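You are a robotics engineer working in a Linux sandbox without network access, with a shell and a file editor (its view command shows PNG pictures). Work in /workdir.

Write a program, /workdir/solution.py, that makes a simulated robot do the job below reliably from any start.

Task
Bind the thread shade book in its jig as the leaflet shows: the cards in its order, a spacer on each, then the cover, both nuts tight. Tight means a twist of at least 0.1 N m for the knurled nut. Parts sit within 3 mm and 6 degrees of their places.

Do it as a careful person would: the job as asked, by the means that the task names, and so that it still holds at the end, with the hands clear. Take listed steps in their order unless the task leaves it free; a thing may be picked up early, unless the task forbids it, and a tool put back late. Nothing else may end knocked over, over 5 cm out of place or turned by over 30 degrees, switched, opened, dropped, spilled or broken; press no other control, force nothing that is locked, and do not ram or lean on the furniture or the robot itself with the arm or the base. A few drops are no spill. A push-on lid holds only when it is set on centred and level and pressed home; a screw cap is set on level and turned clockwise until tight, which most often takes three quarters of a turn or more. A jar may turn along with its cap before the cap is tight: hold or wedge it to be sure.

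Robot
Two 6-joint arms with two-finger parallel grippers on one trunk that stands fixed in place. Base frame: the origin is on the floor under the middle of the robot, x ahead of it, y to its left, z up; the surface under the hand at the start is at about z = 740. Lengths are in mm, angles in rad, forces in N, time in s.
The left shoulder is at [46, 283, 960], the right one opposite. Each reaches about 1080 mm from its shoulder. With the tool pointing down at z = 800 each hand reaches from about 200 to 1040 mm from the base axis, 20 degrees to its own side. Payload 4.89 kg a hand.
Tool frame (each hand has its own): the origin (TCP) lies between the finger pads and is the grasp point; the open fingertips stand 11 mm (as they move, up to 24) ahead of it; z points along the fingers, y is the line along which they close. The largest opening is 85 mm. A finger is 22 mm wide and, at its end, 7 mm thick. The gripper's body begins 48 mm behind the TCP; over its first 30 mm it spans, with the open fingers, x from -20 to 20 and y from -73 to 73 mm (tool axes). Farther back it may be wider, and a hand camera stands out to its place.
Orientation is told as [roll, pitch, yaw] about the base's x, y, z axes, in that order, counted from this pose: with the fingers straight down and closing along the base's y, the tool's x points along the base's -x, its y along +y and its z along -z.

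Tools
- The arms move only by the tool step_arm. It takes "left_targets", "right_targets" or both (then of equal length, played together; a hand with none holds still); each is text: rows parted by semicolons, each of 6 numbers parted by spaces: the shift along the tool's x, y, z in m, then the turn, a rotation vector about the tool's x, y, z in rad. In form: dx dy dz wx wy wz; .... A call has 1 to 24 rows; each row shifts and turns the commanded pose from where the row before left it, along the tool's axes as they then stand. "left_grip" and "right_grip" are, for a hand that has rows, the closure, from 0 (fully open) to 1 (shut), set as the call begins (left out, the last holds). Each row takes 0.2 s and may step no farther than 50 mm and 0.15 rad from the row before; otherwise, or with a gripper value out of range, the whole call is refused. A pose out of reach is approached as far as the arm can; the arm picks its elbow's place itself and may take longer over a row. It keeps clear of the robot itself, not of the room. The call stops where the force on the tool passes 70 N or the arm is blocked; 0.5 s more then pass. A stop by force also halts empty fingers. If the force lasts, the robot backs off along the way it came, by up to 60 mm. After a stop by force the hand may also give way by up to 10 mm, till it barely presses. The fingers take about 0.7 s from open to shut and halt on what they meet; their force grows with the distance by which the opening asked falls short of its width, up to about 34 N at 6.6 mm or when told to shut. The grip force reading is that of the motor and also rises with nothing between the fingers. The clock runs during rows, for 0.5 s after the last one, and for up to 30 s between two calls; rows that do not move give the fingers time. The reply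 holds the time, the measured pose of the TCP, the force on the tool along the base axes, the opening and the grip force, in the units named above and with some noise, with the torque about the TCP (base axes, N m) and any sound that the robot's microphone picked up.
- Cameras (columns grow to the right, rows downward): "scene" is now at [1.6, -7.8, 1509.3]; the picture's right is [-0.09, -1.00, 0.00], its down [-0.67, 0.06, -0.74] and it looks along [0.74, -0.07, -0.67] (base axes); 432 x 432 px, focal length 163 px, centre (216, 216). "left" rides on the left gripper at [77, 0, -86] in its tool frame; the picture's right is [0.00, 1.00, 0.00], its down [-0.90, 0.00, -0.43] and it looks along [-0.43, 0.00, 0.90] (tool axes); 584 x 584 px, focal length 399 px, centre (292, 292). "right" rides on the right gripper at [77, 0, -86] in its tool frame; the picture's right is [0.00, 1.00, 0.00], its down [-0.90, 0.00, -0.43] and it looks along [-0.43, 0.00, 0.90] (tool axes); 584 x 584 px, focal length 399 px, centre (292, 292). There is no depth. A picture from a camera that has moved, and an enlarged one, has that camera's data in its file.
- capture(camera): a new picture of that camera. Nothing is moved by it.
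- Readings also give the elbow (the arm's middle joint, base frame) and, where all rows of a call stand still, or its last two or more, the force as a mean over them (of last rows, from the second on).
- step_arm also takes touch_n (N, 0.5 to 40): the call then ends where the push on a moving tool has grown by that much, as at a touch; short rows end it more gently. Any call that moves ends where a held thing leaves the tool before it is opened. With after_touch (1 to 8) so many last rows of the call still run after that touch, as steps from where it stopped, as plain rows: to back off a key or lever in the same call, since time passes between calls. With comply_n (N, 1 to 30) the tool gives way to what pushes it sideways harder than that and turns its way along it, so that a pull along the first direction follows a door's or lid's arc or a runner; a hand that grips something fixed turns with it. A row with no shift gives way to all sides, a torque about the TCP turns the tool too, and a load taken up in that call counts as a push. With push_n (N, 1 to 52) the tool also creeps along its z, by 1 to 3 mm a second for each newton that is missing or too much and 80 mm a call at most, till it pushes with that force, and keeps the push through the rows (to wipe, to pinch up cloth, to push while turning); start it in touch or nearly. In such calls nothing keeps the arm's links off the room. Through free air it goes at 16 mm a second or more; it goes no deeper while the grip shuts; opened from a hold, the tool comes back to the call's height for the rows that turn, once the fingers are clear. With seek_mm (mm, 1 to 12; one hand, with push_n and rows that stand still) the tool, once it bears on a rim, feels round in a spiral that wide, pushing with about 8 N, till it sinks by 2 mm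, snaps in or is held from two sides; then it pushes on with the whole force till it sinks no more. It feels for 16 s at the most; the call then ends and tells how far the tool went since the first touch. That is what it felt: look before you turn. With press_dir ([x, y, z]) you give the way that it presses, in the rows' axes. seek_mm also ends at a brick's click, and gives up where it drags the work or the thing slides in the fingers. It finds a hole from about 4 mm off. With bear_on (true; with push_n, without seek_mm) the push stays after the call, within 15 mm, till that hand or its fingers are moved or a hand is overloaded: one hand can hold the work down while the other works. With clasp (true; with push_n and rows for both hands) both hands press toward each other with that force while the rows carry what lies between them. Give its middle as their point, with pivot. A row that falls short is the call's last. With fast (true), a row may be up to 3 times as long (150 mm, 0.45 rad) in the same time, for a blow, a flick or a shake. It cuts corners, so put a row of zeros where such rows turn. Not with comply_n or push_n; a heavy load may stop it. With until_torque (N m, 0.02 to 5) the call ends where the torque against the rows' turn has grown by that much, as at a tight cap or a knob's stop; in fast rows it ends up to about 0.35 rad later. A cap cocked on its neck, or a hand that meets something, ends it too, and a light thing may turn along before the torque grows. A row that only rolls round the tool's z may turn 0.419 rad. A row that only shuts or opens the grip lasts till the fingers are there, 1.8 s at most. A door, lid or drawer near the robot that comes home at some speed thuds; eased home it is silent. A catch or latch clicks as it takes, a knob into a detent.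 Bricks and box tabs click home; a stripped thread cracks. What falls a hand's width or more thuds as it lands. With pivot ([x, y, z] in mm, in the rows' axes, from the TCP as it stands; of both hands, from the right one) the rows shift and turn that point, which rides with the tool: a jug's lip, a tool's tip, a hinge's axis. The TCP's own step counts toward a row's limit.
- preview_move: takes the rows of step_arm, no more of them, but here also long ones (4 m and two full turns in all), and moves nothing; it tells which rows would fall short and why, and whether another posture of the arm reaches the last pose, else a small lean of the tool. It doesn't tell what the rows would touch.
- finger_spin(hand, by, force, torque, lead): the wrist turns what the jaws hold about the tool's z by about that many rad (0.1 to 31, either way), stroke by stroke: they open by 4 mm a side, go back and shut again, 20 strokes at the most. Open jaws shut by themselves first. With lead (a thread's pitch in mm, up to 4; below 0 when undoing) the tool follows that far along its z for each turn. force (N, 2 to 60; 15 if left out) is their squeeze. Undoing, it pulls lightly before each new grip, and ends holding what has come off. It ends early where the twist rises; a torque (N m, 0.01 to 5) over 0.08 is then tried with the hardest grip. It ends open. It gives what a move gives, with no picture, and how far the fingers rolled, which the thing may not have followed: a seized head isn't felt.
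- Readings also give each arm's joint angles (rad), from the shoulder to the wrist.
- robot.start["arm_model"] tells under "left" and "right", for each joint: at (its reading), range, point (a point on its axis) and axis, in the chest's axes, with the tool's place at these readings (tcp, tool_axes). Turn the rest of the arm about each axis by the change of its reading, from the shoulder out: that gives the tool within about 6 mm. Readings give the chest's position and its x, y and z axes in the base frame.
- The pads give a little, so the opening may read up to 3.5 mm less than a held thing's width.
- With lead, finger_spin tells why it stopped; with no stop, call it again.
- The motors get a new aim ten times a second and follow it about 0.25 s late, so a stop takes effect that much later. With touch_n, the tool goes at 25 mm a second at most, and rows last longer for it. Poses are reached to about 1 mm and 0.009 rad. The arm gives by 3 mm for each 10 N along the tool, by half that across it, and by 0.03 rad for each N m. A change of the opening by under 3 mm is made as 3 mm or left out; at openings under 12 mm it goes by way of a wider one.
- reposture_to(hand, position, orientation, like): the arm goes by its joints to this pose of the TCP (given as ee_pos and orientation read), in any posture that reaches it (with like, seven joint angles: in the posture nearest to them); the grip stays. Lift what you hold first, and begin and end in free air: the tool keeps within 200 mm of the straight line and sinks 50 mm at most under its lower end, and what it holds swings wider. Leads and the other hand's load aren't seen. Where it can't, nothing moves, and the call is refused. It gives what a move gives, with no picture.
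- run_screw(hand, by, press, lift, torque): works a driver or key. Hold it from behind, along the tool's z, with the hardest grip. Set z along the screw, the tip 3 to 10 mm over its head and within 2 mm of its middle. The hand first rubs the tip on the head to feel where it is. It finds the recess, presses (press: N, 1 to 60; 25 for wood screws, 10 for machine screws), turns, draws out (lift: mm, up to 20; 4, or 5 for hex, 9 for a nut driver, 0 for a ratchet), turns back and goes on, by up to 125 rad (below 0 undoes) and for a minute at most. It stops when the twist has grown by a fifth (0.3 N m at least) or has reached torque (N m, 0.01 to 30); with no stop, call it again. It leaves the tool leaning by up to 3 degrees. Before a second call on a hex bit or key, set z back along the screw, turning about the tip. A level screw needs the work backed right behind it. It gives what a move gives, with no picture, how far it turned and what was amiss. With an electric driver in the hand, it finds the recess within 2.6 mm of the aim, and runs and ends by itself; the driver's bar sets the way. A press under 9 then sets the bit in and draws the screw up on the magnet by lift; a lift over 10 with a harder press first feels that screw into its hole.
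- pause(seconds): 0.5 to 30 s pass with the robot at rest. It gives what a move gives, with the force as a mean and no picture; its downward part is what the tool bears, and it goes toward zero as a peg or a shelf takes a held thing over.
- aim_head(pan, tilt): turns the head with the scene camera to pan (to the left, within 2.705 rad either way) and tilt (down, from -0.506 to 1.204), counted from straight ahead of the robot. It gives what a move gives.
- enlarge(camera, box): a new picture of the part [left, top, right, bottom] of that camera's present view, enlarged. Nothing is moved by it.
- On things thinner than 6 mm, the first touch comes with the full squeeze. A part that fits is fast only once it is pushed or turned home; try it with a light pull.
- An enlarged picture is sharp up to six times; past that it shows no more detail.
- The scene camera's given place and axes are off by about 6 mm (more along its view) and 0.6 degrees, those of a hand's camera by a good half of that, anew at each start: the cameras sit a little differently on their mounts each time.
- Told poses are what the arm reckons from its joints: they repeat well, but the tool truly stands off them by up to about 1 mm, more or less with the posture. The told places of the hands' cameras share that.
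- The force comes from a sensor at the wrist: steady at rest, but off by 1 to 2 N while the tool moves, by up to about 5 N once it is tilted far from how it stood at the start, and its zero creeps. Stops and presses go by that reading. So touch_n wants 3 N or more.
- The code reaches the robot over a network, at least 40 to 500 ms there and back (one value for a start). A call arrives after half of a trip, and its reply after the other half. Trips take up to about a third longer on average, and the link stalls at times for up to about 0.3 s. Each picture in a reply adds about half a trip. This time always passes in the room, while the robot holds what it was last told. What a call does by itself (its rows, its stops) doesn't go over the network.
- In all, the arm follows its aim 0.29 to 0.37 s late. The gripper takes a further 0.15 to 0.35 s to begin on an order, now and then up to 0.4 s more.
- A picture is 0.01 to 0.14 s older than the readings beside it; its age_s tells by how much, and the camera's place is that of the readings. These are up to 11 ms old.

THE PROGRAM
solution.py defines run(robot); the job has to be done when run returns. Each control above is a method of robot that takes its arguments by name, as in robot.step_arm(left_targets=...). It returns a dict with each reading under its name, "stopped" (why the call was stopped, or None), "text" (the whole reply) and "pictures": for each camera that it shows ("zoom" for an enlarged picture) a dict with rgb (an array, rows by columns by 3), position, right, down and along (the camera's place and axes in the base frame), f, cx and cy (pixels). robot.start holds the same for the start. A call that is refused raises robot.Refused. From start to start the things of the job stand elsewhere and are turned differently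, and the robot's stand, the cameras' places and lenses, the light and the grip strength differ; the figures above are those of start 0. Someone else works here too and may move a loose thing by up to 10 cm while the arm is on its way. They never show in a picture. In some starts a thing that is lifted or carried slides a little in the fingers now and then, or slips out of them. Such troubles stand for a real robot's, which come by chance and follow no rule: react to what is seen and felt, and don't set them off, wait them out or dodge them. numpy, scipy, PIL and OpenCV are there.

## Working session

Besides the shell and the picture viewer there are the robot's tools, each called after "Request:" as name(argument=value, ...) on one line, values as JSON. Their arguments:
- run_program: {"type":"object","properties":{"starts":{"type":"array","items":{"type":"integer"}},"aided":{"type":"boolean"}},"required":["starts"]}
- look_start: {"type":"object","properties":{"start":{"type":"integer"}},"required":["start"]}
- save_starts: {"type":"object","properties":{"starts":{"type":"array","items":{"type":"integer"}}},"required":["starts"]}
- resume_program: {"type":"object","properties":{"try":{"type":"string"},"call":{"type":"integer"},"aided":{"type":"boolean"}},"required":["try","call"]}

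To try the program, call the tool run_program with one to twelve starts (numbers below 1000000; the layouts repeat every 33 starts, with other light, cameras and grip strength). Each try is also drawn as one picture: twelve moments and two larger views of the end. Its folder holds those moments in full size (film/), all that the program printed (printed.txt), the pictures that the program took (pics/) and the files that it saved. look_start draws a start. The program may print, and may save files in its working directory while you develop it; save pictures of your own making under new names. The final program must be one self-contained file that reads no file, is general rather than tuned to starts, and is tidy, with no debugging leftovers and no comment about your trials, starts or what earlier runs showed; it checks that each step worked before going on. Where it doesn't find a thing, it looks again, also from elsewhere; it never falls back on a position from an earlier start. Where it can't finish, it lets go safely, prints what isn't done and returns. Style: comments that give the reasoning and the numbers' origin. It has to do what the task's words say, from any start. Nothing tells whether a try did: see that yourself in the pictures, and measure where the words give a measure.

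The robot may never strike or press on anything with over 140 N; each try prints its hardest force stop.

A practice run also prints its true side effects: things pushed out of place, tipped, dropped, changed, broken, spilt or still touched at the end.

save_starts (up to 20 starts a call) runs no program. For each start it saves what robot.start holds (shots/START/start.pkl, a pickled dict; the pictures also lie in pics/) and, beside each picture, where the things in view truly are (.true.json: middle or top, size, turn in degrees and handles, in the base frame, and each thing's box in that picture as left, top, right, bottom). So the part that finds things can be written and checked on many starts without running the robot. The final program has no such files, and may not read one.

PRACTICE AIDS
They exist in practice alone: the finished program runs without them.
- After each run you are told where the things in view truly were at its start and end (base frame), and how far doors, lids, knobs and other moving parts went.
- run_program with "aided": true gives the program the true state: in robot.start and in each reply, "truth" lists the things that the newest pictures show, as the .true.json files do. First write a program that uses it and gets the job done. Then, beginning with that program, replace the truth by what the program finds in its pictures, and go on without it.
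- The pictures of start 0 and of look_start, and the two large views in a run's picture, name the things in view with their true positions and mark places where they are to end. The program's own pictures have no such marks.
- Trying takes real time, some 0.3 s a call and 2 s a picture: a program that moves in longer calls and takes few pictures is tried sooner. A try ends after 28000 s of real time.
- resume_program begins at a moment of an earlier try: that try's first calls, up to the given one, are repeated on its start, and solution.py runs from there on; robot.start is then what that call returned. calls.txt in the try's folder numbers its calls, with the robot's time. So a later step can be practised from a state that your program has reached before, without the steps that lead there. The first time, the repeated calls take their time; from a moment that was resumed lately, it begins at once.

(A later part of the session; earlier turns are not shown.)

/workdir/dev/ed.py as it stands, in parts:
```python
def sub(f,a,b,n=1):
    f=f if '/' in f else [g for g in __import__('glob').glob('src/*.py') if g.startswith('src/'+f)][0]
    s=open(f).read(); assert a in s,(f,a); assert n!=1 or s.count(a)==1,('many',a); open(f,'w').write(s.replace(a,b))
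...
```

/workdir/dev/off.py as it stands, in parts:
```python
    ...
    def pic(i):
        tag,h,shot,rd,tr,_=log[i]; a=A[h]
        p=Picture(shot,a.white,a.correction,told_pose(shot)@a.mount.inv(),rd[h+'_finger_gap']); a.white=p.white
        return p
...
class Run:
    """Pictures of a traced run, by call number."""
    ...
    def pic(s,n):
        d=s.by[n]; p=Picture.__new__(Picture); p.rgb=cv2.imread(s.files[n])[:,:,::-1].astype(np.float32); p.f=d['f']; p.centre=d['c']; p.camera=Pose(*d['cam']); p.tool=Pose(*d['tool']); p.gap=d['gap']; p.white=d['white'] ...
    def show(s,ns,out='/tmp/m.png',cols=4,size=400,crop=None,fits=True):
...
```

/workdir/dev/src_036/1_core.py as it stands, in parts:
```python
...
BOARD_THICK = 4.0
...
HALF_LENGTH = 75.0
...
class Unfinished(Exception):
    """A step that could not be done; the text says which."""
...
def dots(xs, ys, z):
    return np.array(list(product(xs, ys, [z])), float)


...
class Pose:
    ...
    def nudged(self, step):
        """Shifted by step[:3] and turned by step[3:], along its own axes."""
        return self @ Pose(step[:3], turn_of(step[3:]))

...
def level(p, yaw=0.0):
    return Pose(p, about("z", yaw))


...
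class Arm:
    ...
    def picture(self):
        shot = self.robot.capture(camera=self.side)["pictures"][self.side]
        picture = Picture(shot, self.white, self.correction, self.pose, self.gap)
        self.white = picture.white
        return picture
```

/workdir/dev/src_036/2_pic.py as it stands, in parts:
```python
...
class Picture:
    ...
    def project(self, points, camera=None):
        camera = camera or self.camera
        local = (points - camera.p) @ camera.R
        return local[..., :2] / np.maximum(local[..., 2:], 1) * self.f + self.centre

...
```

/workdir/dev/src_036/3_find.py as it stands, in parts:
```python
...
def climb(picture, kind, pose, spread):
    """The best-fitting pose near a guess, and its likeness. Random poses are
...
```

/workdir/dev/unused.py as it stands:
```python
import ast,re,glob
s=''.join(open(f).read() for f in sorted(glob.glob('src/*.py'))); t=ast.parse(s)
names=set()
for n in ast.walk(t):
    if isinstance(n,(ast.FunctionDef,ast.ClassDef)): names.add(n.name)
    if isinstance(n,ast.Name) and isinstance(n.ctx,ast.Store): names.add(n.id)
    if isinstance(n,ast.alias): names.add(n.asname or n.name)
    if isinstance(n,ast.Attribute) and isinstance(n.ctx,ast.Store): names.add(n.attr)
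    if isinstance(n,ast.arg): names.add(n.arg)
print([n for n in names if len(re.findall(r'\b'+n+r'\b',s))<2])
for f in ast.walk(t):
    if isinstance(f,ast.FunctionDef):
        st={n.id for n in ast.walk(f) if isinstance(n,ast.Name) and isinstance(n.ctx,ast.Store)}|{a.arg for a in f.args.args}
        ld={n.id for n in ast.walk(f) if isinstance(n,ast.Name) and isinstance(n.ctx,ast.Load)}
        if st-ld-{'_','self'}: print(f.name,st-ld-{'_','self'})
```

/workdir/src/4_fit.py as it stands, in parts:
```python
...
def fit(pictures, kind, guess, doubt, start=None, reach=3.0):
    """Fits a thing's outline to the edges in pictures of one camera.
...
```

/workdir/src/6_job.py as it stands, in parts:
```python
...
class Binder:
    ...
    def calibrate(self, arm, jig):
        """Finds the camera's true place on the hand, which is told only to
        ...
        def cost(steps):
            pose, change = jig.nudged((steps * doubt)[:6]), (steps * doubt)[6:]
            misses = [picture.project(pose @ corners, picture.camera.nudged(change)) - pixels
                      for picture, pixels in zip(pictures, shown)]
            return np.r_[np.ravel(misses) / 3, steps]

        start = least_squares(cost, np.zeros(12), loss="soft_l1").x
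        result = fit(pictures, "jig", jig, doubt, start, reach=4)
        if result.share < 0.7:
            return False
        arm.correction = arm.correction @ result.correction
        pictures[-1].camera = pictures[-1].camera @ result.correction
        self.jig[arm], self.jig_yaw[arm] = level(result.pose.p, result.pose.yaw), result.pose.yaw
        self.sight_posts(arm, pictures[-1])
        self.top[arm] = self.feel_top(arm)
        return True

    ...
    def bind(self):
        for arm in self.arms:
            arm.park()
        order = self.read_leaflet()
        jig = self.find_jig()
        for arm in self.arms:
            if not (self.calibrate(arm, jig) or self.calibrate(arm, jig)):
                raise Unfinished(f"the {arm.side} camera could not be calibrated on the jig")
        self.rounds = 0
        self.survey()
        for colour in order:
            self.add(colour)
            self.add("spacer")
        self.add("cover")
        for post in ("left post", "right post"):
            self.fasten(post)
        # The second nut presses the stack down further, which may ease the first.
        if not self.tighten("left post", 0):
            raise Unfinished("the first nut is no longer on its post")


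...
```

```bash
cd /workdir; cat dev/t_cal.py; cat dev/off.py; cat runs/037_start2031/trace.txt | cut -c1-220 | head -60
```

```text
exec(open('dev/off.py').read())
for s in (1,5,6,7,11,25):
    log,T,A,pic=load8(s); J=level([*T['back board'][0]['centre'][:2],PLATE])
    for h in A:
        t0=time.time()
        P,idx=calib(log,A,pic,h,J)
        # first guess of the camera's error from where each picture shows the jig
        seen=[climb(p,'jig',J,(8,8,5,0,0,.03)) for p in P]
        corners=dots((-29,29),(-75,75),3)
        d=np.r_[10,10,.3,.002,.002,.05,4,4,6,.01,.01,.01]
        def res(x):
            x=x*d
            return np.r_[np.concatenate([(p.project(J.nudged(x[:6])@corners,p.camera.nudged(x[6:]))-p.project(q@corners)).ravel()/2 for p,(q,_) in zip(P,seen)]),x/d]
        x=least_squares(res,np.zeros(12)).x*d
        A[h].correction=c0=Pose().nudged(x[6:]); P=[pic(i) for i in idx]
        f=fit(P,'jig',J.nudged(x[:6]).at_height(PLATE),(3,3,.3,.002,.002,.03),(4,4,4,.01,.01,.01))
        c=c0@f.correction
        print(s,h[0],np.round([q[1] for q in seen],2),'jig',f.pose.p-J.p,vector_of(f.pose.R)*1e3,'sh %.2f'%f.share,'c0',c0.p,'c',c.p,vector_of(c.R)*1e3,'%.1fs'%(time.time()-t0))
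import pickle,sys,glob,time
sys.path.insert(0,'dev'); from mont import mont
exec(''.join(open(f).read() for f in sorted(glob.glob('src/*.py'))))
np.set_printoptions(precision=2,suppress=True,linewidth=200)
def load8(s):
    log,T,st=pickle.load(open(f'runs/008_start{s}/log.pkl','rb'))
    class R: start=st
    A={h:Arm(R,h) for h in('left','right')}
    def pic(i):
        tag,h,shot,rd,tr,_=log[i]; a=A[h]
        p=Picture(shot,a.white,a.correction,told_pose(shot)@a.mount.inv(),rd[h+'_finger_gap']); a.white=p.white
        return p
    pic(0);pic(2)
    return log,T,A,pic
NAME={**{c:c+' shade card' for c in COLOURS},'cover':'stitched cover','spacer':'spine spacer','nut':'knurled nut','jig':'back board'}
def calib(log,A,pic,h,J):
    idx=[i for i,l in enumerate(log) if l[0]=='jig' and l[1]==h]
    A[h].correction=Pose(); P=[pic(i) for i in idx]
    return P,idx
def draw(p,kind,pose,k=1.5,corr=Pose()):
    im=cv2.resize(p.rgb[:,:,::-1].astype(np.uint8),None,fx=k,fy=k,interpolation=cv2.INTER_CUBIC)
    cam=p.camera@corr
    pts,_,_=outline(kind,pose.inv()@cam.p)
    for u in p.project(pose@pts,cam): cv2.circle(im,tuple(np.int32(np.clip((u+.5)*k,-99,9999))),1,(0,255,0) if kind!='green' else (0,0,255),-1)
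    return im
def calib_all(s):
    log,T,A,pic=load8(s); J=level([*T['back board'][0]['centre'][:2],PLATE]); out={}
    for h in A:
        P,idx=calib(log,A,pic,h,J)
        seen=[climb(p,'jig',J,(8,8,5,0,0,.03)) for p in P]
        corners=dots((-29,29),(-75,75),3)
        d=np.r_[10,10,.3,.002,.002,.05,4,4,6,.01,.01,.01]
        def res(x):
            x=x*d
            return np.r_[np.concatenate([(p.project(J.nudged(x[:6])@corners,p.camera.nudged(x[6:]))-p.project(q@corners)).ravel()/2 for p,(q,_) in zip(P,seen)]),x/d]
        x=least_squares(res,np.zeros(12)).x*d
        A[h].correction=c0=Pose().nudged(x[6:]); P=[pic(i) for i in idx]
        f=fit(P,'jig',J.nudged(x[:6]).at_height(PLATE),np.r_[3,3,.3,.002,.002,.03,4,4,4,.01,.01,.01])
        A[h].correction=c0@f.correction
        out[h]=(f.pose,[pic(i) for i in idx])
    return log,T,A,pic,out
class Run:
    """Pictures of a traced run, by call number."""
    def __init__(s,name):
        s.dir=sorted(glob.glob(f'runs/{name}*'))[-1] if not name.startswith('runs') else name
        s.info=pickle.load(open(s.dir+'/pics.pkl','rb'))
        files=[f for f in sorted(glob.glob(s.dir+'/pics/*.png'),key=lambda f:int(f.split('/')[-1].split('_')[0])) if not f.split('/')[-1].startswith('000') and f.endswith(('left.png','right.png'))]
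        s.files={d['n']:f for d,f in zip(s.info,files[-len(s.info):])}; s.by={d['n']:d for d in s.info}
    def pic(s,n):
        d=s.by[n]; p=Picture.__new__(Picture); p.rgb=cv2.imread(s.files[n])[:,:,::-1].astype(np.float32); p.f=d['f']; p.centre=d['c']; p.camera=Pose(*d['cam']); p.tool=Pose(*d['tool']); p.gap=d['gap']; p.white=d['white']; p.fits=d['fits']; p.n=n; return p
    def show(s,ns,out='/tmp/m.png',cols=4,size=400,crop=None,fits=True):
        ims=[]
        for n in ns:
            p=s.pic(n); im=cv2.resize(p.rgb[:,:,::-1].astype(np.uint8),None,fx=2,fy=2,interpolation=cv2.INTER_CUBIC)
            for kind,g,D,r,sh in (p.fits if fits else []):
                r=Pose(*r)
                for u in p.project(r@outline(kind,r.inv()@p.camera.p)[0]): cv2.circle(im,tuple(np.int32(np.clip((u+.5)*2,-99,9999))),2,(255,0,255),-1)
            if crop: im=im[crop[1]*2:crop[3]*2,crop[0]*2:crop[2]*2].copy()
            cv2.putText(im,str(n),(8,40),0,1.4,(0,0,255),2); ims.append(im)
        mont(ims,out,cols,size)
COL=dict(red=(0,0,255),yellow=(0,220,255),green=(0,200,0),blue=(255,60,0),purple=(200,0,160),pale=(255,255,255),buff=(-120,-120,0),table=(90,90,90))
def classim(p): return sum(p.classes[k][...,None]*np.array(c) for k,c in COL.items()).clip(0,255).astype(np.uint8)
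def warm(p):
    b=(cv2.GaussianBlur(p.rgb,(0,0),1)+3)/(p.white+3); return np.log(b[...,0]/b[...,2])
def crop(run,n,at,h=130,S=400):
    p=Run(run).pic(n); u=p.project(np.array(at,float)); k=h*p.f/norm(np.array(at)-p.camera.p); s=S/2
    M=np.array([[s/k,0,s-u[0]*s/k],[0,s/k,s-u[1]*s/k]])
    im=cv2.warpAffine(p.rgb[:,:,::-1].astype(np.uint8),M,(S,S),flags=cv2.INTER_CUBIC); cv2.putText(im,f'{run[-3:]}:{n}',(5,20),0,.6,(0,0,255),2); return im
[2 8] > read_leaflet
[6 9] < read_leaflet (red,yellow,green,blue,purple)
[6 9] > find_jig
[8 13]   measure pic8 jig <814.3,31.0,745.0 y-3.140 t0.093> sh 0.63 d [-2.5 -0.1  4.2] [ -3.  93. -16.]
[8 13]   measure pic8 jig <812.2,29.0,737.6 y0.043 t0.039> sh 0.54 d [ 0.3 -1.9 -3.2] [ 22. -33.  25.]
[8 13] < find_jig <814.3,31.0,749.0 y-3.140 t0.000>
[8 13] > calibrate L <814.3,31.0,749.0 y-3.140 t0.000>
[17 35] < calibrate False {} [0. 0. 0.]
[17 35] > calibrate L <814.3,31.0,749.0 y-3.140 t0.000>
[25 50] < calibrate False {} [0. 0. 0.]
[28 60] end
```

```bash
cd /workdir; cat > /tmp/a.py <<'E'
exec(open('dev/off.py').read())
r=Run('037_start2031'); print(sorted(r.by))
r.show([8]+sorted(r.by)[1:4],cols=4,size=450)
E
python3 /tmp/a.py; grep -h "measure pic.* jig\|< find_jig" runs/03[3-7]*/trace.txt | awk '{print}' | sed 's/d \[.*//' | cut -c1-100 | awk '/find_jig/{print a, b, $0; next}{a=b; b=$(NF-4) " " $NF}' | cut -c1-150 | head -70
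```

```text
[8, 11, 13, 15, 17, 19, 21, 23, 25]
<809.3,133.2,757.3 0.66 <809.0,132.9,755.5 0.96 [8 16] < find_jig <809.0,132.9,749.0 y-0.006 t0.000>
<815.3,179.2,754.1 0.69 <815.3,179.2,754.4 0.93 [8 15] < find_jig <815.3,179.2,749.0 y-0.008 t0.000>
<814.8,78.0,749.6 0.63 <814.9,78.1,749.8 0.99 [8 15] < find_jig <814.9,78.1,749.0 y0.002 t0.000>
<811.2,81.0,742.8 0.73 <811.4,81.4,743.9 0.99 [8 14] < find_jig <811.4,81.4,749.0 y-0.002 t0.000>
<813.6,-24.1,756.6 0.67 <813.1,-23.8,753.3 0.94 [17 38] < find_jig <813.1,-23.8,749.0 y0.004 t0.000>
<862.1,126.4,750.6 0.94 <862.0,126.1,749.2 0.55 [8 14] < find_jig <862.1,126.4,749.0 y-0.003 t0.000>
<812.5,80.0,753.2 0.60 <812.3,79.5,751.7 0.90 [8 13] < find_jig <812.3,79.5,749.0 y0.002 t0.000>
<807.0,79.3,751.3 0.69 <807.0,79.4,751.4 0.95 [8 17] < find_jig <807.0,79.4,749.0 y-0.006 t0.000>
<864.4,29.5,745.0 0.97 <864.5,29.2,745.1 0.52 [8 15] < find_jig <864.4,29.5,749.0 y0.000 t0.000>
<809.3,-19.5,748.4 0.94 <809.3,-19.4,747.8 0.63 [17 41] < find_jig <809.3,-19.5,749.0 y-0.006 t0.000>
<813.3,130.5,747.8 0.96 <813.6,130.7,749.7 0.62 [8 16] < find_jig <813.3,130.5,749.0 y0.000 t0.000>
<814.6,131.9,744.9 0.62 <814.5,131.7,744.1 0.89 [8 15] < find_jig <814.5,131.7,749.0 y-0.002 t0.000>
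<811.7,82.8,756.3 0.61 <811.7,82.9,756.6 0.90 [8 13] < find_jig <811.7,82.9,749.0 y0.009 t0.000>
<863.9,28.3,749.0 0.88 <864.0,29.8,749.1 0.62 [8 13] < find_jig <863.9,28.3,749.0 y-0.002 t0.000>
<859.7,82.3,754.0 0.61 <859.6,81.5,751.5 0.94 [8 13] < find_jig <859.6,81.5,749.0 y0.003 t0.000>
<812.9,129.2,748.7 0.73 <812.7,129.0,747.8 0.99 [8 13] < find_jig <812.7,129.0,749.0 y0.002 t0.000>
<861.6,131.8,757.0 0.46 <861.7,131.9,757.5 0.90 [8 16] < find_jig <861.7,131.9,749.0 y-0.005 t0.000>
<810.5,183.4,743.3 0.64 <810.6,183.4,743.9 0.98 [8 14] < find_jig <810.6,183.4,749.0 y-0.005 t0.000>
<861.0,29.1,742.0 0.89 <861.0,29.8,743.6 0.65 [8 13] < find_jig <861.0,29.1,749.0 y0.002 t0.000>
<817.0,-22.6,745.8 0.95 <816.9,-22.5,744.1 0.70 [17 35] < find_jig <817.0,-22.6,749.0 y-0.001 t0.000>
<866.0,80.2,745.2 0.54 <866.1,80.5,746.1 0.99 [8 14] < find_jig <866.1,80.5,749.0 y0.003 t0.000>
<809.3,182.1,744.0 0.89 <809.6,182.1,745.3 0.58 [8 15] < find_jig <809.3,182.1,749.0 y-0.006 t0.000>
<860.7,133.1,748.3 0.95 <860.7,133.3,750.2 0.52 [8 14] < find_jig <860.7,133.1,749.0 y-0.003 t0.000>
<860.3,83.1,751.1 0.98 <860.2,83.1,751.4 0.52 [8 14] < find_jig <860.3,83.1,749.0 y0.006 t0.000>
<813.9,177.9,747.1 0.64 <813.8,178.0,746.7 1.00 [8 15] < find_jig <813.8,178.0,749.0 y0.002 t0.000>
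<810.0,81.1,741.2 0.71 <810.0,81.1,741.4 0.98 [8 15] < find_jig <810.0,81.1,749.0 y-0.005 t0.000>
<815.9,82.7,751.8 0.76 <814.8,80.2,744.8 0.85 [8 14] < find_jig <814.8,80.2,749.0 y-0.006 t0.000>
<808.0,-22.6,746.5 0.81 <807.9,-22.6,745.8 0.98 [17 38] < find_jig <807.9,-22.6,749.0 y0.008 t0.000>
<815.0,81.7,749.4 0.68 <814.9,81.4,748.4 0.93 [8 13] < find_jig <814.9,81.4,749.0 y0.001 t0.000>
<808.0,32.1,743.0 0.87 <808.2,32.6,744.3 0.64 [8 13] < find_jig <808.0,32.1,749.0 y-0.005 t0.000>
<810.2,82.0,751.9 0.68 <810.2,81.9,751.4 0.99 [8 15] < find_jig <810.2,81.9,749.0 y-0.004 t0.000>
<813.5,131.9,747.9 0.95 <813.7,132.3,749.9 0.61 [8 16] < find_jig <813.5,131.9,749.0 y-0.004 t0.000>
<813.2,82.9,753.3 0.65 <813.1,82.7,752.8 0.91 [8 15] < find_jig <813.1,82.7,749.0 y0.007 t0.000>
<856.3,130.4,745.6 0.70 <856.3,130.2,745.0 0.94 [8 13] < find_jig <856.3,130.2,749.0 y0.005 t0.000>
<813.9,30.9,741.9 0.63 <813.6,29.6,739.9 0.84 [8 13] < find_jig <813.6,29.6,749.0 y-0.006 t0.000>
<812.3,76.5,755.9 0.78 <812.0,75.7,753.2 0.99 [8 14] < find_jig <812.0,75.7,749.0 y0.001 t0.000>
<810.2,81.4,742.6 0.67 <809.9,80.8,740.8 0.96 [8 15] < find_jig <809.9,80.8,749.0 y-0.003 t0.000>
<808.4,-22.8,747.3 0.68 <808.2,-22.6,746.3 0.98 [17 40] < find_jig <808.2,-22.6,749.0 y0.007 t0.000>
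<815.7,83.3,752.7 0.67 <815.3,82.4,750.0 0.92 [8 13] < find_jig <815.3,82.4,749.0 y0.002 t0.000>
<808.2,31.3,740.5 0.83 <808.2,31.7,741.3 0.60 [8 13] < find_jig <808.2,31.3,749.0 y-0.004 t0.000>
<810.4,82.0,751.6 0.99 <810.2,81.8,750.9 0.65 [8 14] < find_jig <810.4,82.0,749.0 y-0.004 t0.000>
<813.6,131.9,749.1 0.95 <813.6,131.9,749.5 0.68 [8 15] < find_jig <813.6,131.9,749.0 y-0.003 t0.000>
<813.8,84.0,757.1 0.68 <813.1,82.4,752.3 0.99 [8 16] < find_jig <813.1,82.4,749.0 y0.003 t0.000>
<814.3,31.0,745.0 0.63 <812.2,29.0,737.6 0.54 [8 13] < find_jig <814.3,31.0,749.0 y-3.140 t0.000>
<811.0,128.7,752.4 0.95 <811.3,129.1,754.3 0.63 [8 14] < find_jig <811.0,128.7,749.0 y-0.003 t0.000>
<809.2,-24.8,753.3 0.73 <809.2,-24.6,753.1 0.99 [17 36] < find_jig <809.2,-24.6,749.0 y0.005 t0.000>
```

View /tmp/m.png

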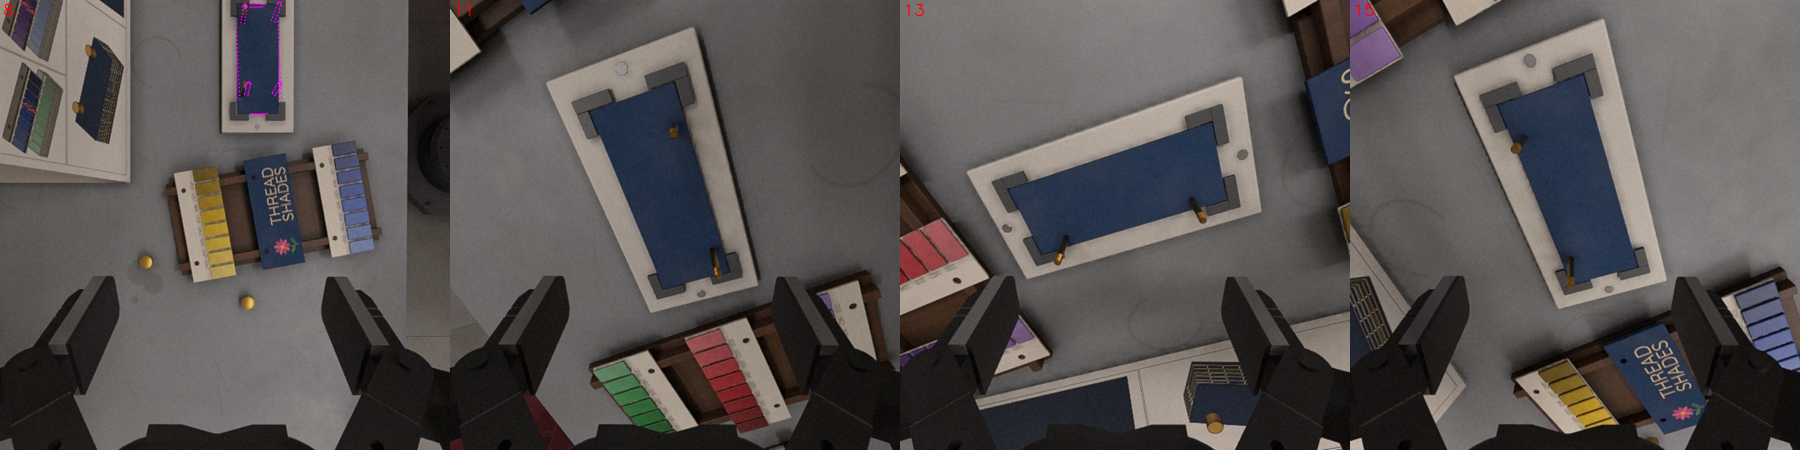

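```bash
cd /workdir; cat > dev/t_turn.py <<'E'
exec(open('dev/off.py').read())
import re
from multiprocessing import Pool
def one(d):
    r=Run(d); txt=open(d+'/trace.txt').read().splitlines(); out=[]
    for i,l in enumerate(txt):
        m=re.match(r'\[(\d+) \d+\] > calibrate (\w) <([-\d.]+),([-\d.]+),([-\d.]+) y([-\d.]+)',l)
        if not m: continue
        n=int(m[1]); ns=[k for k in sorted(r.by) if k>n][:4]
        pictures=[r.pic(k) for k in ns]; sh=[]
        for turn in (0,np.pi):
            jig=level([float(m[k]) for k in (3,4,5)],float(m[6])+turn)
            doubt = np.r_[10, 10, 0.4, 0.002, 0.002, 0.05, 4, 4, 6, 0.01, 0.01, 0.01]
            corners = dots((-29, 29), (-HALF_LENGTH, HALF_LENGTH), BOARD_THICK)
            shown = [picture.project(climb(picture, "jig", jig, (8, 8, 5, 0, 0, 0.03))[0] @ corners) for picture in pictures]
            def cost(steps):
                pose, change = jig.nudged((steps * doubt)[:6]), (steps * doubt)[6:]
                misses = [picture.project(pose @ corners, picture.camera.nudged(change)) - pixels for picture, pixels in zip(pictures, shown)]
                return np.r_[np.ravel(misses) / 3, steps]
            start = least_squares(cost, np.zeros(12), loss="soft_l1").x
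            sh.append(fit(pictures, "jig", jig, doubt, start, reach=4).share)
        out.append((m[2],round(sh[0],2),round(sh[1],2)))
    return d,out
if __name__=='__main__':
    with Pool(4) as p:
        for d,o in p.imap(one,sorted(glob.glob('runs/03[3-7]*'))): print(d[5:],*[f'{a} {b} {c}' for a,b,c in o],sep=' | ')
E
nproc; time timeout 400 python3 dev/t_turn.py
```

```text
2
034_start1983 | L 0.95 0.57 | R 0.96 0.56
034_start1984 | L 0.9 0.62 | R 0.93 0.61
034_start1985 | L 0.88 0.55 | R 0.96 0.6
034_start1986 | L 0.92 0.58 | R 0.96 0.57
034_start1987 | L 0.94 0.52 | R 0.95 0.61
034_start1988 | L 0.93 0.55 | R 0.95 0.58
034_start1989 | L 0.92 0.52 | R 0.95 0.56
034_start1992 | L 0.95 0.53 | R 0.97 0.6
034_start1994 | L 0.96 0.56 | R 0.95 0.57
034_start1995 | L 0.92 0.58 | R 0.89 0.51
034_start2008 | L 0.88 0.52 | R 0.97 0.58
034_start211 | L 0.93 0.53 | R 0.95 0.63
035_start2013 | L 0.93 0.53 | R 0.98 0.59
035_start2014 | L 0.92 0.56 | R 0.92 0.56
035_start2015 | L 0.94 0.55 | R 0.93 0.52
035_start2016 | L 0.92 0.58 | R 0.92 0.56
035_start2021 | L 0.92 0.54 | R 0.92 0.52
035_start2024 | L 0.89 0.49 | R 0.93 0.54
035_start2027 | L 0.94 0.57 | R 0.98 0.53
035_start2028 | L 0.9 0.47 | R 0.94 0.57
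035_start2034 | L 0.91 0.55 | R 0.96 0.54
035_start2036 | L 0.89 0.52 | R 0.95 0.51
035_start2038 | L 0.97 0.54 | R 0.92 0.6
035_start2045 | L 0.88 0.5 | R 0.94 0.52
036_start2017 | L 0.86 0.55 | R 0.95 0.57
036_start2018 | L 0.93 0.53 | R 0.91 0.53
036_start2019 | L 0.88 0.6 | R 0.95 0.55
036_start2020 | L 0.93 0.52 | R 0.86 0.54
036_start2022 | L 0.89 0.54 | R 0.97 0.58
036_start2023 | L 0.94 0.56 | R 0.94 0.55
036_start2025 | L 0.93 0.51 | R 0.96 0.58
036_start2026 | L 0.93 0.54 | R 0.93 0.51
036_start2029 | L 0.91 0.64 | R 0.96 0.57
036_start2030 | L 0.93 0.61 | R 0.96 0.6
036_start2031 | L 0.9 0.56 | R 0.93 0.53
036_start2032 | L 0.95 0.59 | R 0.97 0.57
037_start2018 | L 0.94 0.54 | R 0.9 0.53
037_start2020 | L 0.93 0.51 | R 0.9 0.57
037_start2022 | L 0.89 0.51 | R 0.96 0.59
037_start2023 | L 0.92 0.61 | R 0.94 0.55
037_start2025 | L 0.93 0.52 | R 0.95 0.67
037_start2026 | L 0.93 0.54 | R 0.92 0.53
037_start2029 | L 0.91 0.63 | R 0.95 0.55
037_start2031 | L 0.57 0.93 | L 0.58 0.91
037_start2033 | L 0.91 0.53 | R 0.97 0.53
037_start2035 | L 0.87 0.5 | R 0.94 0.62
real	1m12.366s
user	2m14.143s
sys	0m6.970s
```

```bash
cd /workdir; cp -r src dev/src_037; cat > /tmp/e.py <<'E'
exec(open('dev/ed.py').read())
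sub('6','''        if result.share < 0.7:
            return False
        arm.correction''','''        if result.share < 0.76:     # the board alone, without the posts, explains half and a little by chance
            return False
        arm.correction''')
sub('6','''            if not (self.calibrate(arm, jig) or self.calibrate(arm, jig)):
                raise Unfinished(f"the {arm.side} camera could not be calibrated on the jig")
''','''            # From afar the posts show faintly, so the jig may stand the other way round.
            if not any(self.calibrate(arm, jig @ level((0, 0, 0), turn)) for turn in (0, np.pi, 0, np.pi)):
                raise Unfinished(f"the {arm.side} camera could not be calibrated on the jig")
            jig = level(jig.p, self.jig_yaw[arm])
''')
E
python3 /tmp/e.py; python3 dev/unused.py; awk 'length>120' src/*.py; sh dev/build.sh; cat dev/build.sh; cat src/1_core.py
```

```text
['__matmul__']
1743 solution.py
cd /workdir; if [ "$1" = final ]; then cat src/*.py > solution.py; else cat src/*.py dev/trace.py $1 > solution.py; fi; python3 -m py_compile solution.py && wc -l solution.py
"""Binds the thread shade book in its jig.

The order of the cards is read off the leaflet. Both hand cameras are calibrated
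on the jig and survey the table. Each card, spacer and the cover is gripped
across its width, measured in the hand and lowered with its two holes over the
posts; its seat is then checked by touch and by sight. Last, the two nuts are
set on the posts and spun tight. A part that has been moved, has slid in the
fingers or has dropped is looked for and taken up again.

Lengths are in mm, angles in rad, forces in N; poses are in the base frame
unless a comment says otherwise.
"""
import re
from collections import namedtuple
from copy import copy
from functools import cached_property
from itertools import chain, product

import cv2
import numpy as np
from scipy.ndimage import gaussian_filter1d
from scipy.optimize import least_squares
from scipy.spatial.transform import Rotation

# ---- The work, as measured in calibrated pictures ---------------------------
# A flat part's frame lies in the middle of its underside: x points across it
# to the spine, y along it, z up.
TABLE = 740.0
RAILS = TABLE + 19          # the rests carry the parts on two rails this high
PLATE = TABLE + 9           # the jig's plate, on which the back board lies
PLATE_HALF = (49.0, 99.0)
BOARD_THICK = 4.0
POST_HEIGHT = 41.0          # from the plate to the posts' tips
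SHOULDER = 31.7             # to where the plain shafts end in a small step under the thread
HALF_LENGTH = 75.0
HOLE_X, HOLE_Y, HOLE_RADIUS = 20.4, 50.0, 3.3
POST_RADIUS = 2.45
NUT_RADIUS, NUT_HEIGHT = 8.7, 11.8      # over the knurls, and up to the chamfer of its closed top
NUT_ENTRY = 3.2             # a nut sinks this far onto a post before the thread takes it
PITCH = 0.8                 # of an M5 thread
TIGHT = 0.15                # N m: the 0.1 asked for, with room for the wrist sensor's error
LEAST_TIGHT = 0.115         # what must do where the fingers slip before that
BLOCK = 19.0                # from one of a card's eight blocks of thread to the next
THREADS_X, THREADS_TOP = 3.8, 4.2   # they run from its fore edge to this x, and stand this high
COLOURS = ("red", "yellow", "green", "blue", "purple")

Shape = namedtuple("Shape", "width thick hole_x")
CARD = Shape(58.0, 2.0, HOLE_X)
SHAPES = {"spacer": Shape(17.0, 3.0, 0.0), "cover": Shape(58.0, 4.0, HOLE_X),
          **dict.fromkeys(COLOURS, CARD)}

# ---- The robot, from its description and arm model --------------------------
FINGERS_DOWN = np.diag([-1.0, 1.0, -1.0])
OPEN = 85.3
PAD = 11.0                  # half a finger's width
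FULL_SPAN = 817.0           # upper arm and forearm, stretched out
EASY_SPAN = FULL_SPAN - 11  # leaves the elbow bent by a third of a radian
GIVE = np.array([0.15, 0.15, 0.3])      # mm a newton, along the tool's axes
CLEAR = 850.0               # a TCP at this height passes 30 mm over the posts
UP = np.array([0.0, 0.0, 1.0])


class Unfinished(Exception):
    """A step that could not be done; the text says which."""


# ---- Geometry ---------------------------------------------------------------

def about(axis, angle):
    return Rotation.from_euler(axis, angle).as_matrix()


def turn_of(vector):
    return Rotation.from_rotvec(vector).as_matrix()


def vector_of(turn):
    return Rotation.from_matrix(turn).as_rotvec()


def wrapped(angle):
    return (angle + np.pi) % (2 * np.pi) - np.pi


def norm(vectors):
    return np.linalg.norm(vectors, axis=-1)


def unit(vectors):
    return vectors / np.maximum(norm(vectors), 1e-9)[..., None]


def dots(xs, ys, z):
    return np.array(list(product(xs, ys, [z])), float)


def ring(radius, z, count=12):
    angles = np.arange(count) * 2 * np.pi / count
    return np.c_[radius * np.cos(angles), radius * np.sin(angles), np.full(count, z)]


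class Pose:
    """A place p and axes R. pose @ other chains poses or carries points."""

    def __init__(self, p=(0, 0, 0), R=None):
        self.p = np.array(p, float)
        self.R = np.eye(3) if R is None else R

    def __matmul__(self, other):
        if isinstance(other, Pose):
            return Pose(self.p + self.R @ other.p, self.R @ other.R)
        return np.asarray(other, float) @ self.R.T + self.p

    def inv(self):
        return Pose(-self.R.T @ self.p, self.R.T)

    def shifted(self, shift):
        return Pose(self.p + shift, self.R)

    def raised(self, by):
        return self.shifted(by * UP)

    def at_height(self, z):
        return self.raised(z - self.p[2])

    def nudged(self, step):
        """Shifted by step[:3] and turned by step[3:], along its own axes."""
        return self @ Pose(step[:3], turn_of(step[3:]))

    @property
    def yaw(self):
        return np.arctan2(-self.R[0, 1], self.R[1, 1])

    @property
    def tilt(self):
        return np.arccos(np.clip(self.R[2, 2], -1, 1))


def level(p, yaw=0.0):
    return Pose(p, about("z", yaw))


def crosswise(side, lean):
    """Tool axes that close along x and lean over to +y (side 1) or -y (side
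    -1), with the camera on the high side."""
    return about("x", -side * lean) @ about("z", side * np.pi / 2) @ FINGERS_DOWN


def lean_and_roll(tool):
    """A tool's axes as a turn about the vertical (roll) from fingers down,
    followed by a turn about a level axis (lean, a rotation vector)."""
    lean = unit(np.cross(tool.R[:, 2], UP)) * (np.pi - tool.tilt)
    return lean, Pose(R=turn_of(-lean) @ tool.R).yaw


def tip_reach(gap):
    """How far the fingertips stand ahead of the TCP: they swing on 57 mm links,
    from 11 mm when open to 25 mm when nearly shut."""
    return np.sqrt(57.15 ** 2 - (gap / 2 - 5.6) ** 2) - 32.15


# ---- Arm --------------------------------------------------------------------

class Arm:
    """One arm with its gripper and camera.

    step_arm takes steps from the commanded pose, which the robot doesn't tell
    and follows only to about half a millimetre. A small Kalman filter keeps
    that pose (self.aim) from the readings, so errors don't pile up.
    """

    def __init__(self, robot, side):
        self.robot, self.side = robot, side
        self.sign = 1 if side == "left" else -1
        self.reply = robot.start
        self.aim = self.pose
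        self.doubt = np.diag([1.0] * 3 + [0.005 ** 2] * 3)
        self.shoulder = (np.array(robot.start["chest position"])
                         + robot.start["arm_model"][side]["point"][0])
        self.mount = self.pose.inv() @ told_pose(robot.start["pictures"][side])
        self.correction = Pose()    # from the camera's told pose to its true one
        self.white = None           # the table's colour in this camera
        self.load = None            # the width of the thing that was gripped

    def reading(self, name):
        return self.reply[f"{self.side}_{name}"]

    @property
    def pose(self):
        turn = Rotation.from_euler("xyz", self.reading("orientation")).as_matrix()
        return Pose(self.reading("ee_pos"), turn @ FINGERS_DOWN)

    @property
    def gap(self):
        return self.reading("finger_gap")

    @property
    def holds(self):
        """The pads give, so the opening reads up to 3.5 mm short."""
        return self.load is not None and abs(self.gap - self.load) < 3.5

    def heading(self, point):
        """The direction of the plane in which the arm works to bring its wrist
        to a point; that plane passes the shoulder's axis 134 mm inside."""
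        x, y = (point - self.shoulder)[:2]
        return np.arctan2(y, x) + self.sign * np.arcsin(min(1, 134 / np.hypot(x, y)))

    def twist(self, pose):
        """About the last joint's angle at a pose."""
        return wrapped(pose.yaw - self.heading(pose @ (0, 0, -242)))

    def span(self, pose):
        """What upper arm and forearm must span for a pose. The wrist's last
        two links measure 100 and 242 mm; the last joint ends at 3.05 rad."""
        if abs(self.twist(pose)) > 2.8:
            return np.inf
        wrist = pose @ (0, 0, -242)
        out, across, _ = about("z", self.heading(wrist)).T
        link = unit(np.cross(pose.R[:, 2], across))
        rest = wrist - 100 * link * np.sign(link @ out) - self.shoulder
        return np.hypot(rest @ out, rest[2])

    def reaches(self, *poses, limit=EASY_SPAN):
        return all(self.span(pose) <= limit for pose in poses)

    def move(self, *poses, gap=None, step=45.0, settle=0, **options):
        """Goes through the poses in straight lines, and rests for some rows.
        Returns why the robot stopped early, or None."""
        if gap is not None:
            self.load = None
            options[f"{self.side}_grip"] = float(np.clip(1 - gap / OPEN, 0, 1))
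        goals = [*poses, *poses[-1:] * settle]
        while goals:
            way = self._way(goals, step)
            way, goals = way[:25], way[25:]     # a call has 24 rows at most
            steps = [a.inv() @ b for a, b in zip(way, way[1:])]
            rows = ";".join(" ".join(f"{v:.7f}" for v in (*s.p / 1000, *vector_of(s.R))) for s in steps)
            self.take(self.robot.step_arm(**{f"{self.side}_targets": rows}, **options), way[-1])
            if self.reply["stopped"]:
                return self.reply["stopped"]
            miss = way[-1].inv() @ self.pose
            if "push_n" not in options and (norm(miss.p) > 5 or norm(vector_of(miss.R)) > 0.05):
                return "fell short"
        return None

    def _way(self, goals, step):
        """The poses from the present aim through the goals, a row apart. Lean
        and roll change separately, so that the wrist moves about straight too
        and stays within reach."""
        way = [self.aim]
        for goal in goals:
            start = way[-1]
            (lean, roll), (end_lean, end_roll) = lean_and_roll(start), lean_and_roll(goal)
            # The roll goes the way round that the last joint allows.
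            swing = end_roll - roll
            swing += 2 * np.pi * round((self.twist(goal) - self.twist(start) - swing) / (2 * np.pi))
            count = max(norm(goal.p - start.p) / step, (abs(swing) + norm(end_lean - lean)) / 0.14, 1)
            for t in np.linspace(0, 1, int(np.ceil(count - 0.01)) + 1)[1:]:
                way.append(Pose(start.p + t * (goal.p - start.p),
                                turn_of(lean + t * (end_lean - lean)) @ about("z", roll + t * swing) @ FINGERS_DOWN))
        return way

    def take(self, reply, goal=None):
        """Takes in a reply, and with it what it says of the commanded pose."""
        self.reply = reply
        pose, goal, force = self.pose, goal or self.aim, np.array(self.reading("force"))
        if norm(force) > 4:     # less may be the sensor's error
            pose = pose @ Pose(-GIVE * (force @ pose.R))
        # Rows run along the tool's axes, so an error in turn grows into one in place.
        carry = np.eye(6)
        carry[:3, 3:] = np.cross(np.eye(3), goal.p - self.aim.p).T
        doubt = carry @ self.doubt @ carry.T + np.diag([0.08 ** 2] * 3 + [0.0003 ** 2] * 3)
        error = np.r_[pose.p - goal.p, vector_of(pose.R @ goal.R.T)]
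        noise = np.diag([0.4 ** 2] * 3 + [0.003 ** 2] * 3)
        for block in (slice(0, 3), slice(3, 6)):
            e = error[block]
            unlikely = e @ np.linalg.solve((doubt + noise)[block, block], e) > 16
            if unlikely or (reply["stopped"] and block.start == 0):
                doubt[block, block] += 100 * np.outer(e, e) + noise[block, block]
        gain = doubt @ np.linalg.inv(doubt + noise)
        change = gain @ error
        self.aim = Pose(goal.p + change[:3], turn_of(change[3:]) @ goal.R)
        self.doubt = (np.eye(6) - gain) @ doubt

    def travel(self, goal, clear=CLEAR, **options):
        """Goes to a pose by way of a height at which the TCP clears the work."""
        start = self.aim
        over = [pose.at_height(clear) for pose in (start, goal) if pose.p[2] < clear - 1]
        return self.move(*over, goal, settle=1, **options)

    def place(self, goal, within=0.35):
        """Goes to a nearby pose, and corrects till the reading agrees."""
        aim = goal
        for _ in range(4):
            stopped = self.move(aim, step=15, settle=1)
            miss = np.r_[goal.p - self.pose.p, vector_of(goal.R @ self.pose.R.T)]
            if stopped or (norm(miss[:2]) < within and norm(miss[3:]) < within / HOLE_Y):
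                break
            aim = Pose(self.aim.p + miss[:3], turn_of(miss[3:]) @ self.aim.R)
        return stopped

    def grip(self, gap):
        """Opens or shuts the fingers; a row at rest lasts till they are there."""
        return self.move(self.aim, gap=gap)

    def clamp(self, width):
        """Grips a thing, and tells if that worked. The full force needs an order
        6.6 mm short of the width; fingers told to shut altogether would snap at
        a thing that slips out, and flip it."""
        self.grip(width - 8)
        self.load = width
        return self.holds

    def press(self, reach, step=2.0):
        """Goes down by up to reach mm till it touches, then 1.2 mm more: the
        arm gives by 0.3 mm a newton, so that is a push of about 4 N."""
        if self.move(self.aim.raised(-reach), step=step, touch_n=4):
            self.move(self.aim.raised(-1.2), settle=1)

    def circle(self, middle, radius, sink):
        """Goes twice round a pose and back to it, sinking on the way."""
        shifts = np.r_[ring(radius, 0, 8), ring(radius, 0, 8), [(0, 0, 0)]] - np.outer(np.linspace(0, sink, 17), UP)
        return self.move(*(middle.shifted(shift) for shift in shifts), touch_n=10)

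    def aimed_at(self, point, distance, axes):
        """The tool pose with these axes whose camera faces a point."""
        return Pose(point - axes @ (self.mount @ (0, 0, distance)), axes)

    def view_of(self, point, distance, side=None):
        """A pose from which the camera looks down on a point, slanting forward
        no more than the reach needs. The camera is tilted by 0.44 on the hand."""
        for slant in np.arange(0, 0.9, 0.1):
            pose = self.aimed_at(point, distance, about("y", -slant) @ crosswise(side or self.sign, 0.44))
            if self.reaches(pose):
                break
        return pose

    def let_go(self):
        """Sets down what the fingers hold, if anything, straight below."""
        if self.holds:
            self.move(self.aim.at_height(TABLE + 20), step=5, touch_n=4)
            self.grip(self.gap + 8)
            self.move(self.aim.raised(20))

    def park(self):
        self.travel(Pose((600, 470 * self.sign, 1000), crosswise(self.sign, 0.44)), gap=OPEN)

    def picture(self):
        shot = self.robot.capture(camera=self.side)["pictures"][self.side]
        picture = Picture(shot, self.white, self.correction, self.pose, self.gap)
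        self.white = picture.white
        return picture
```

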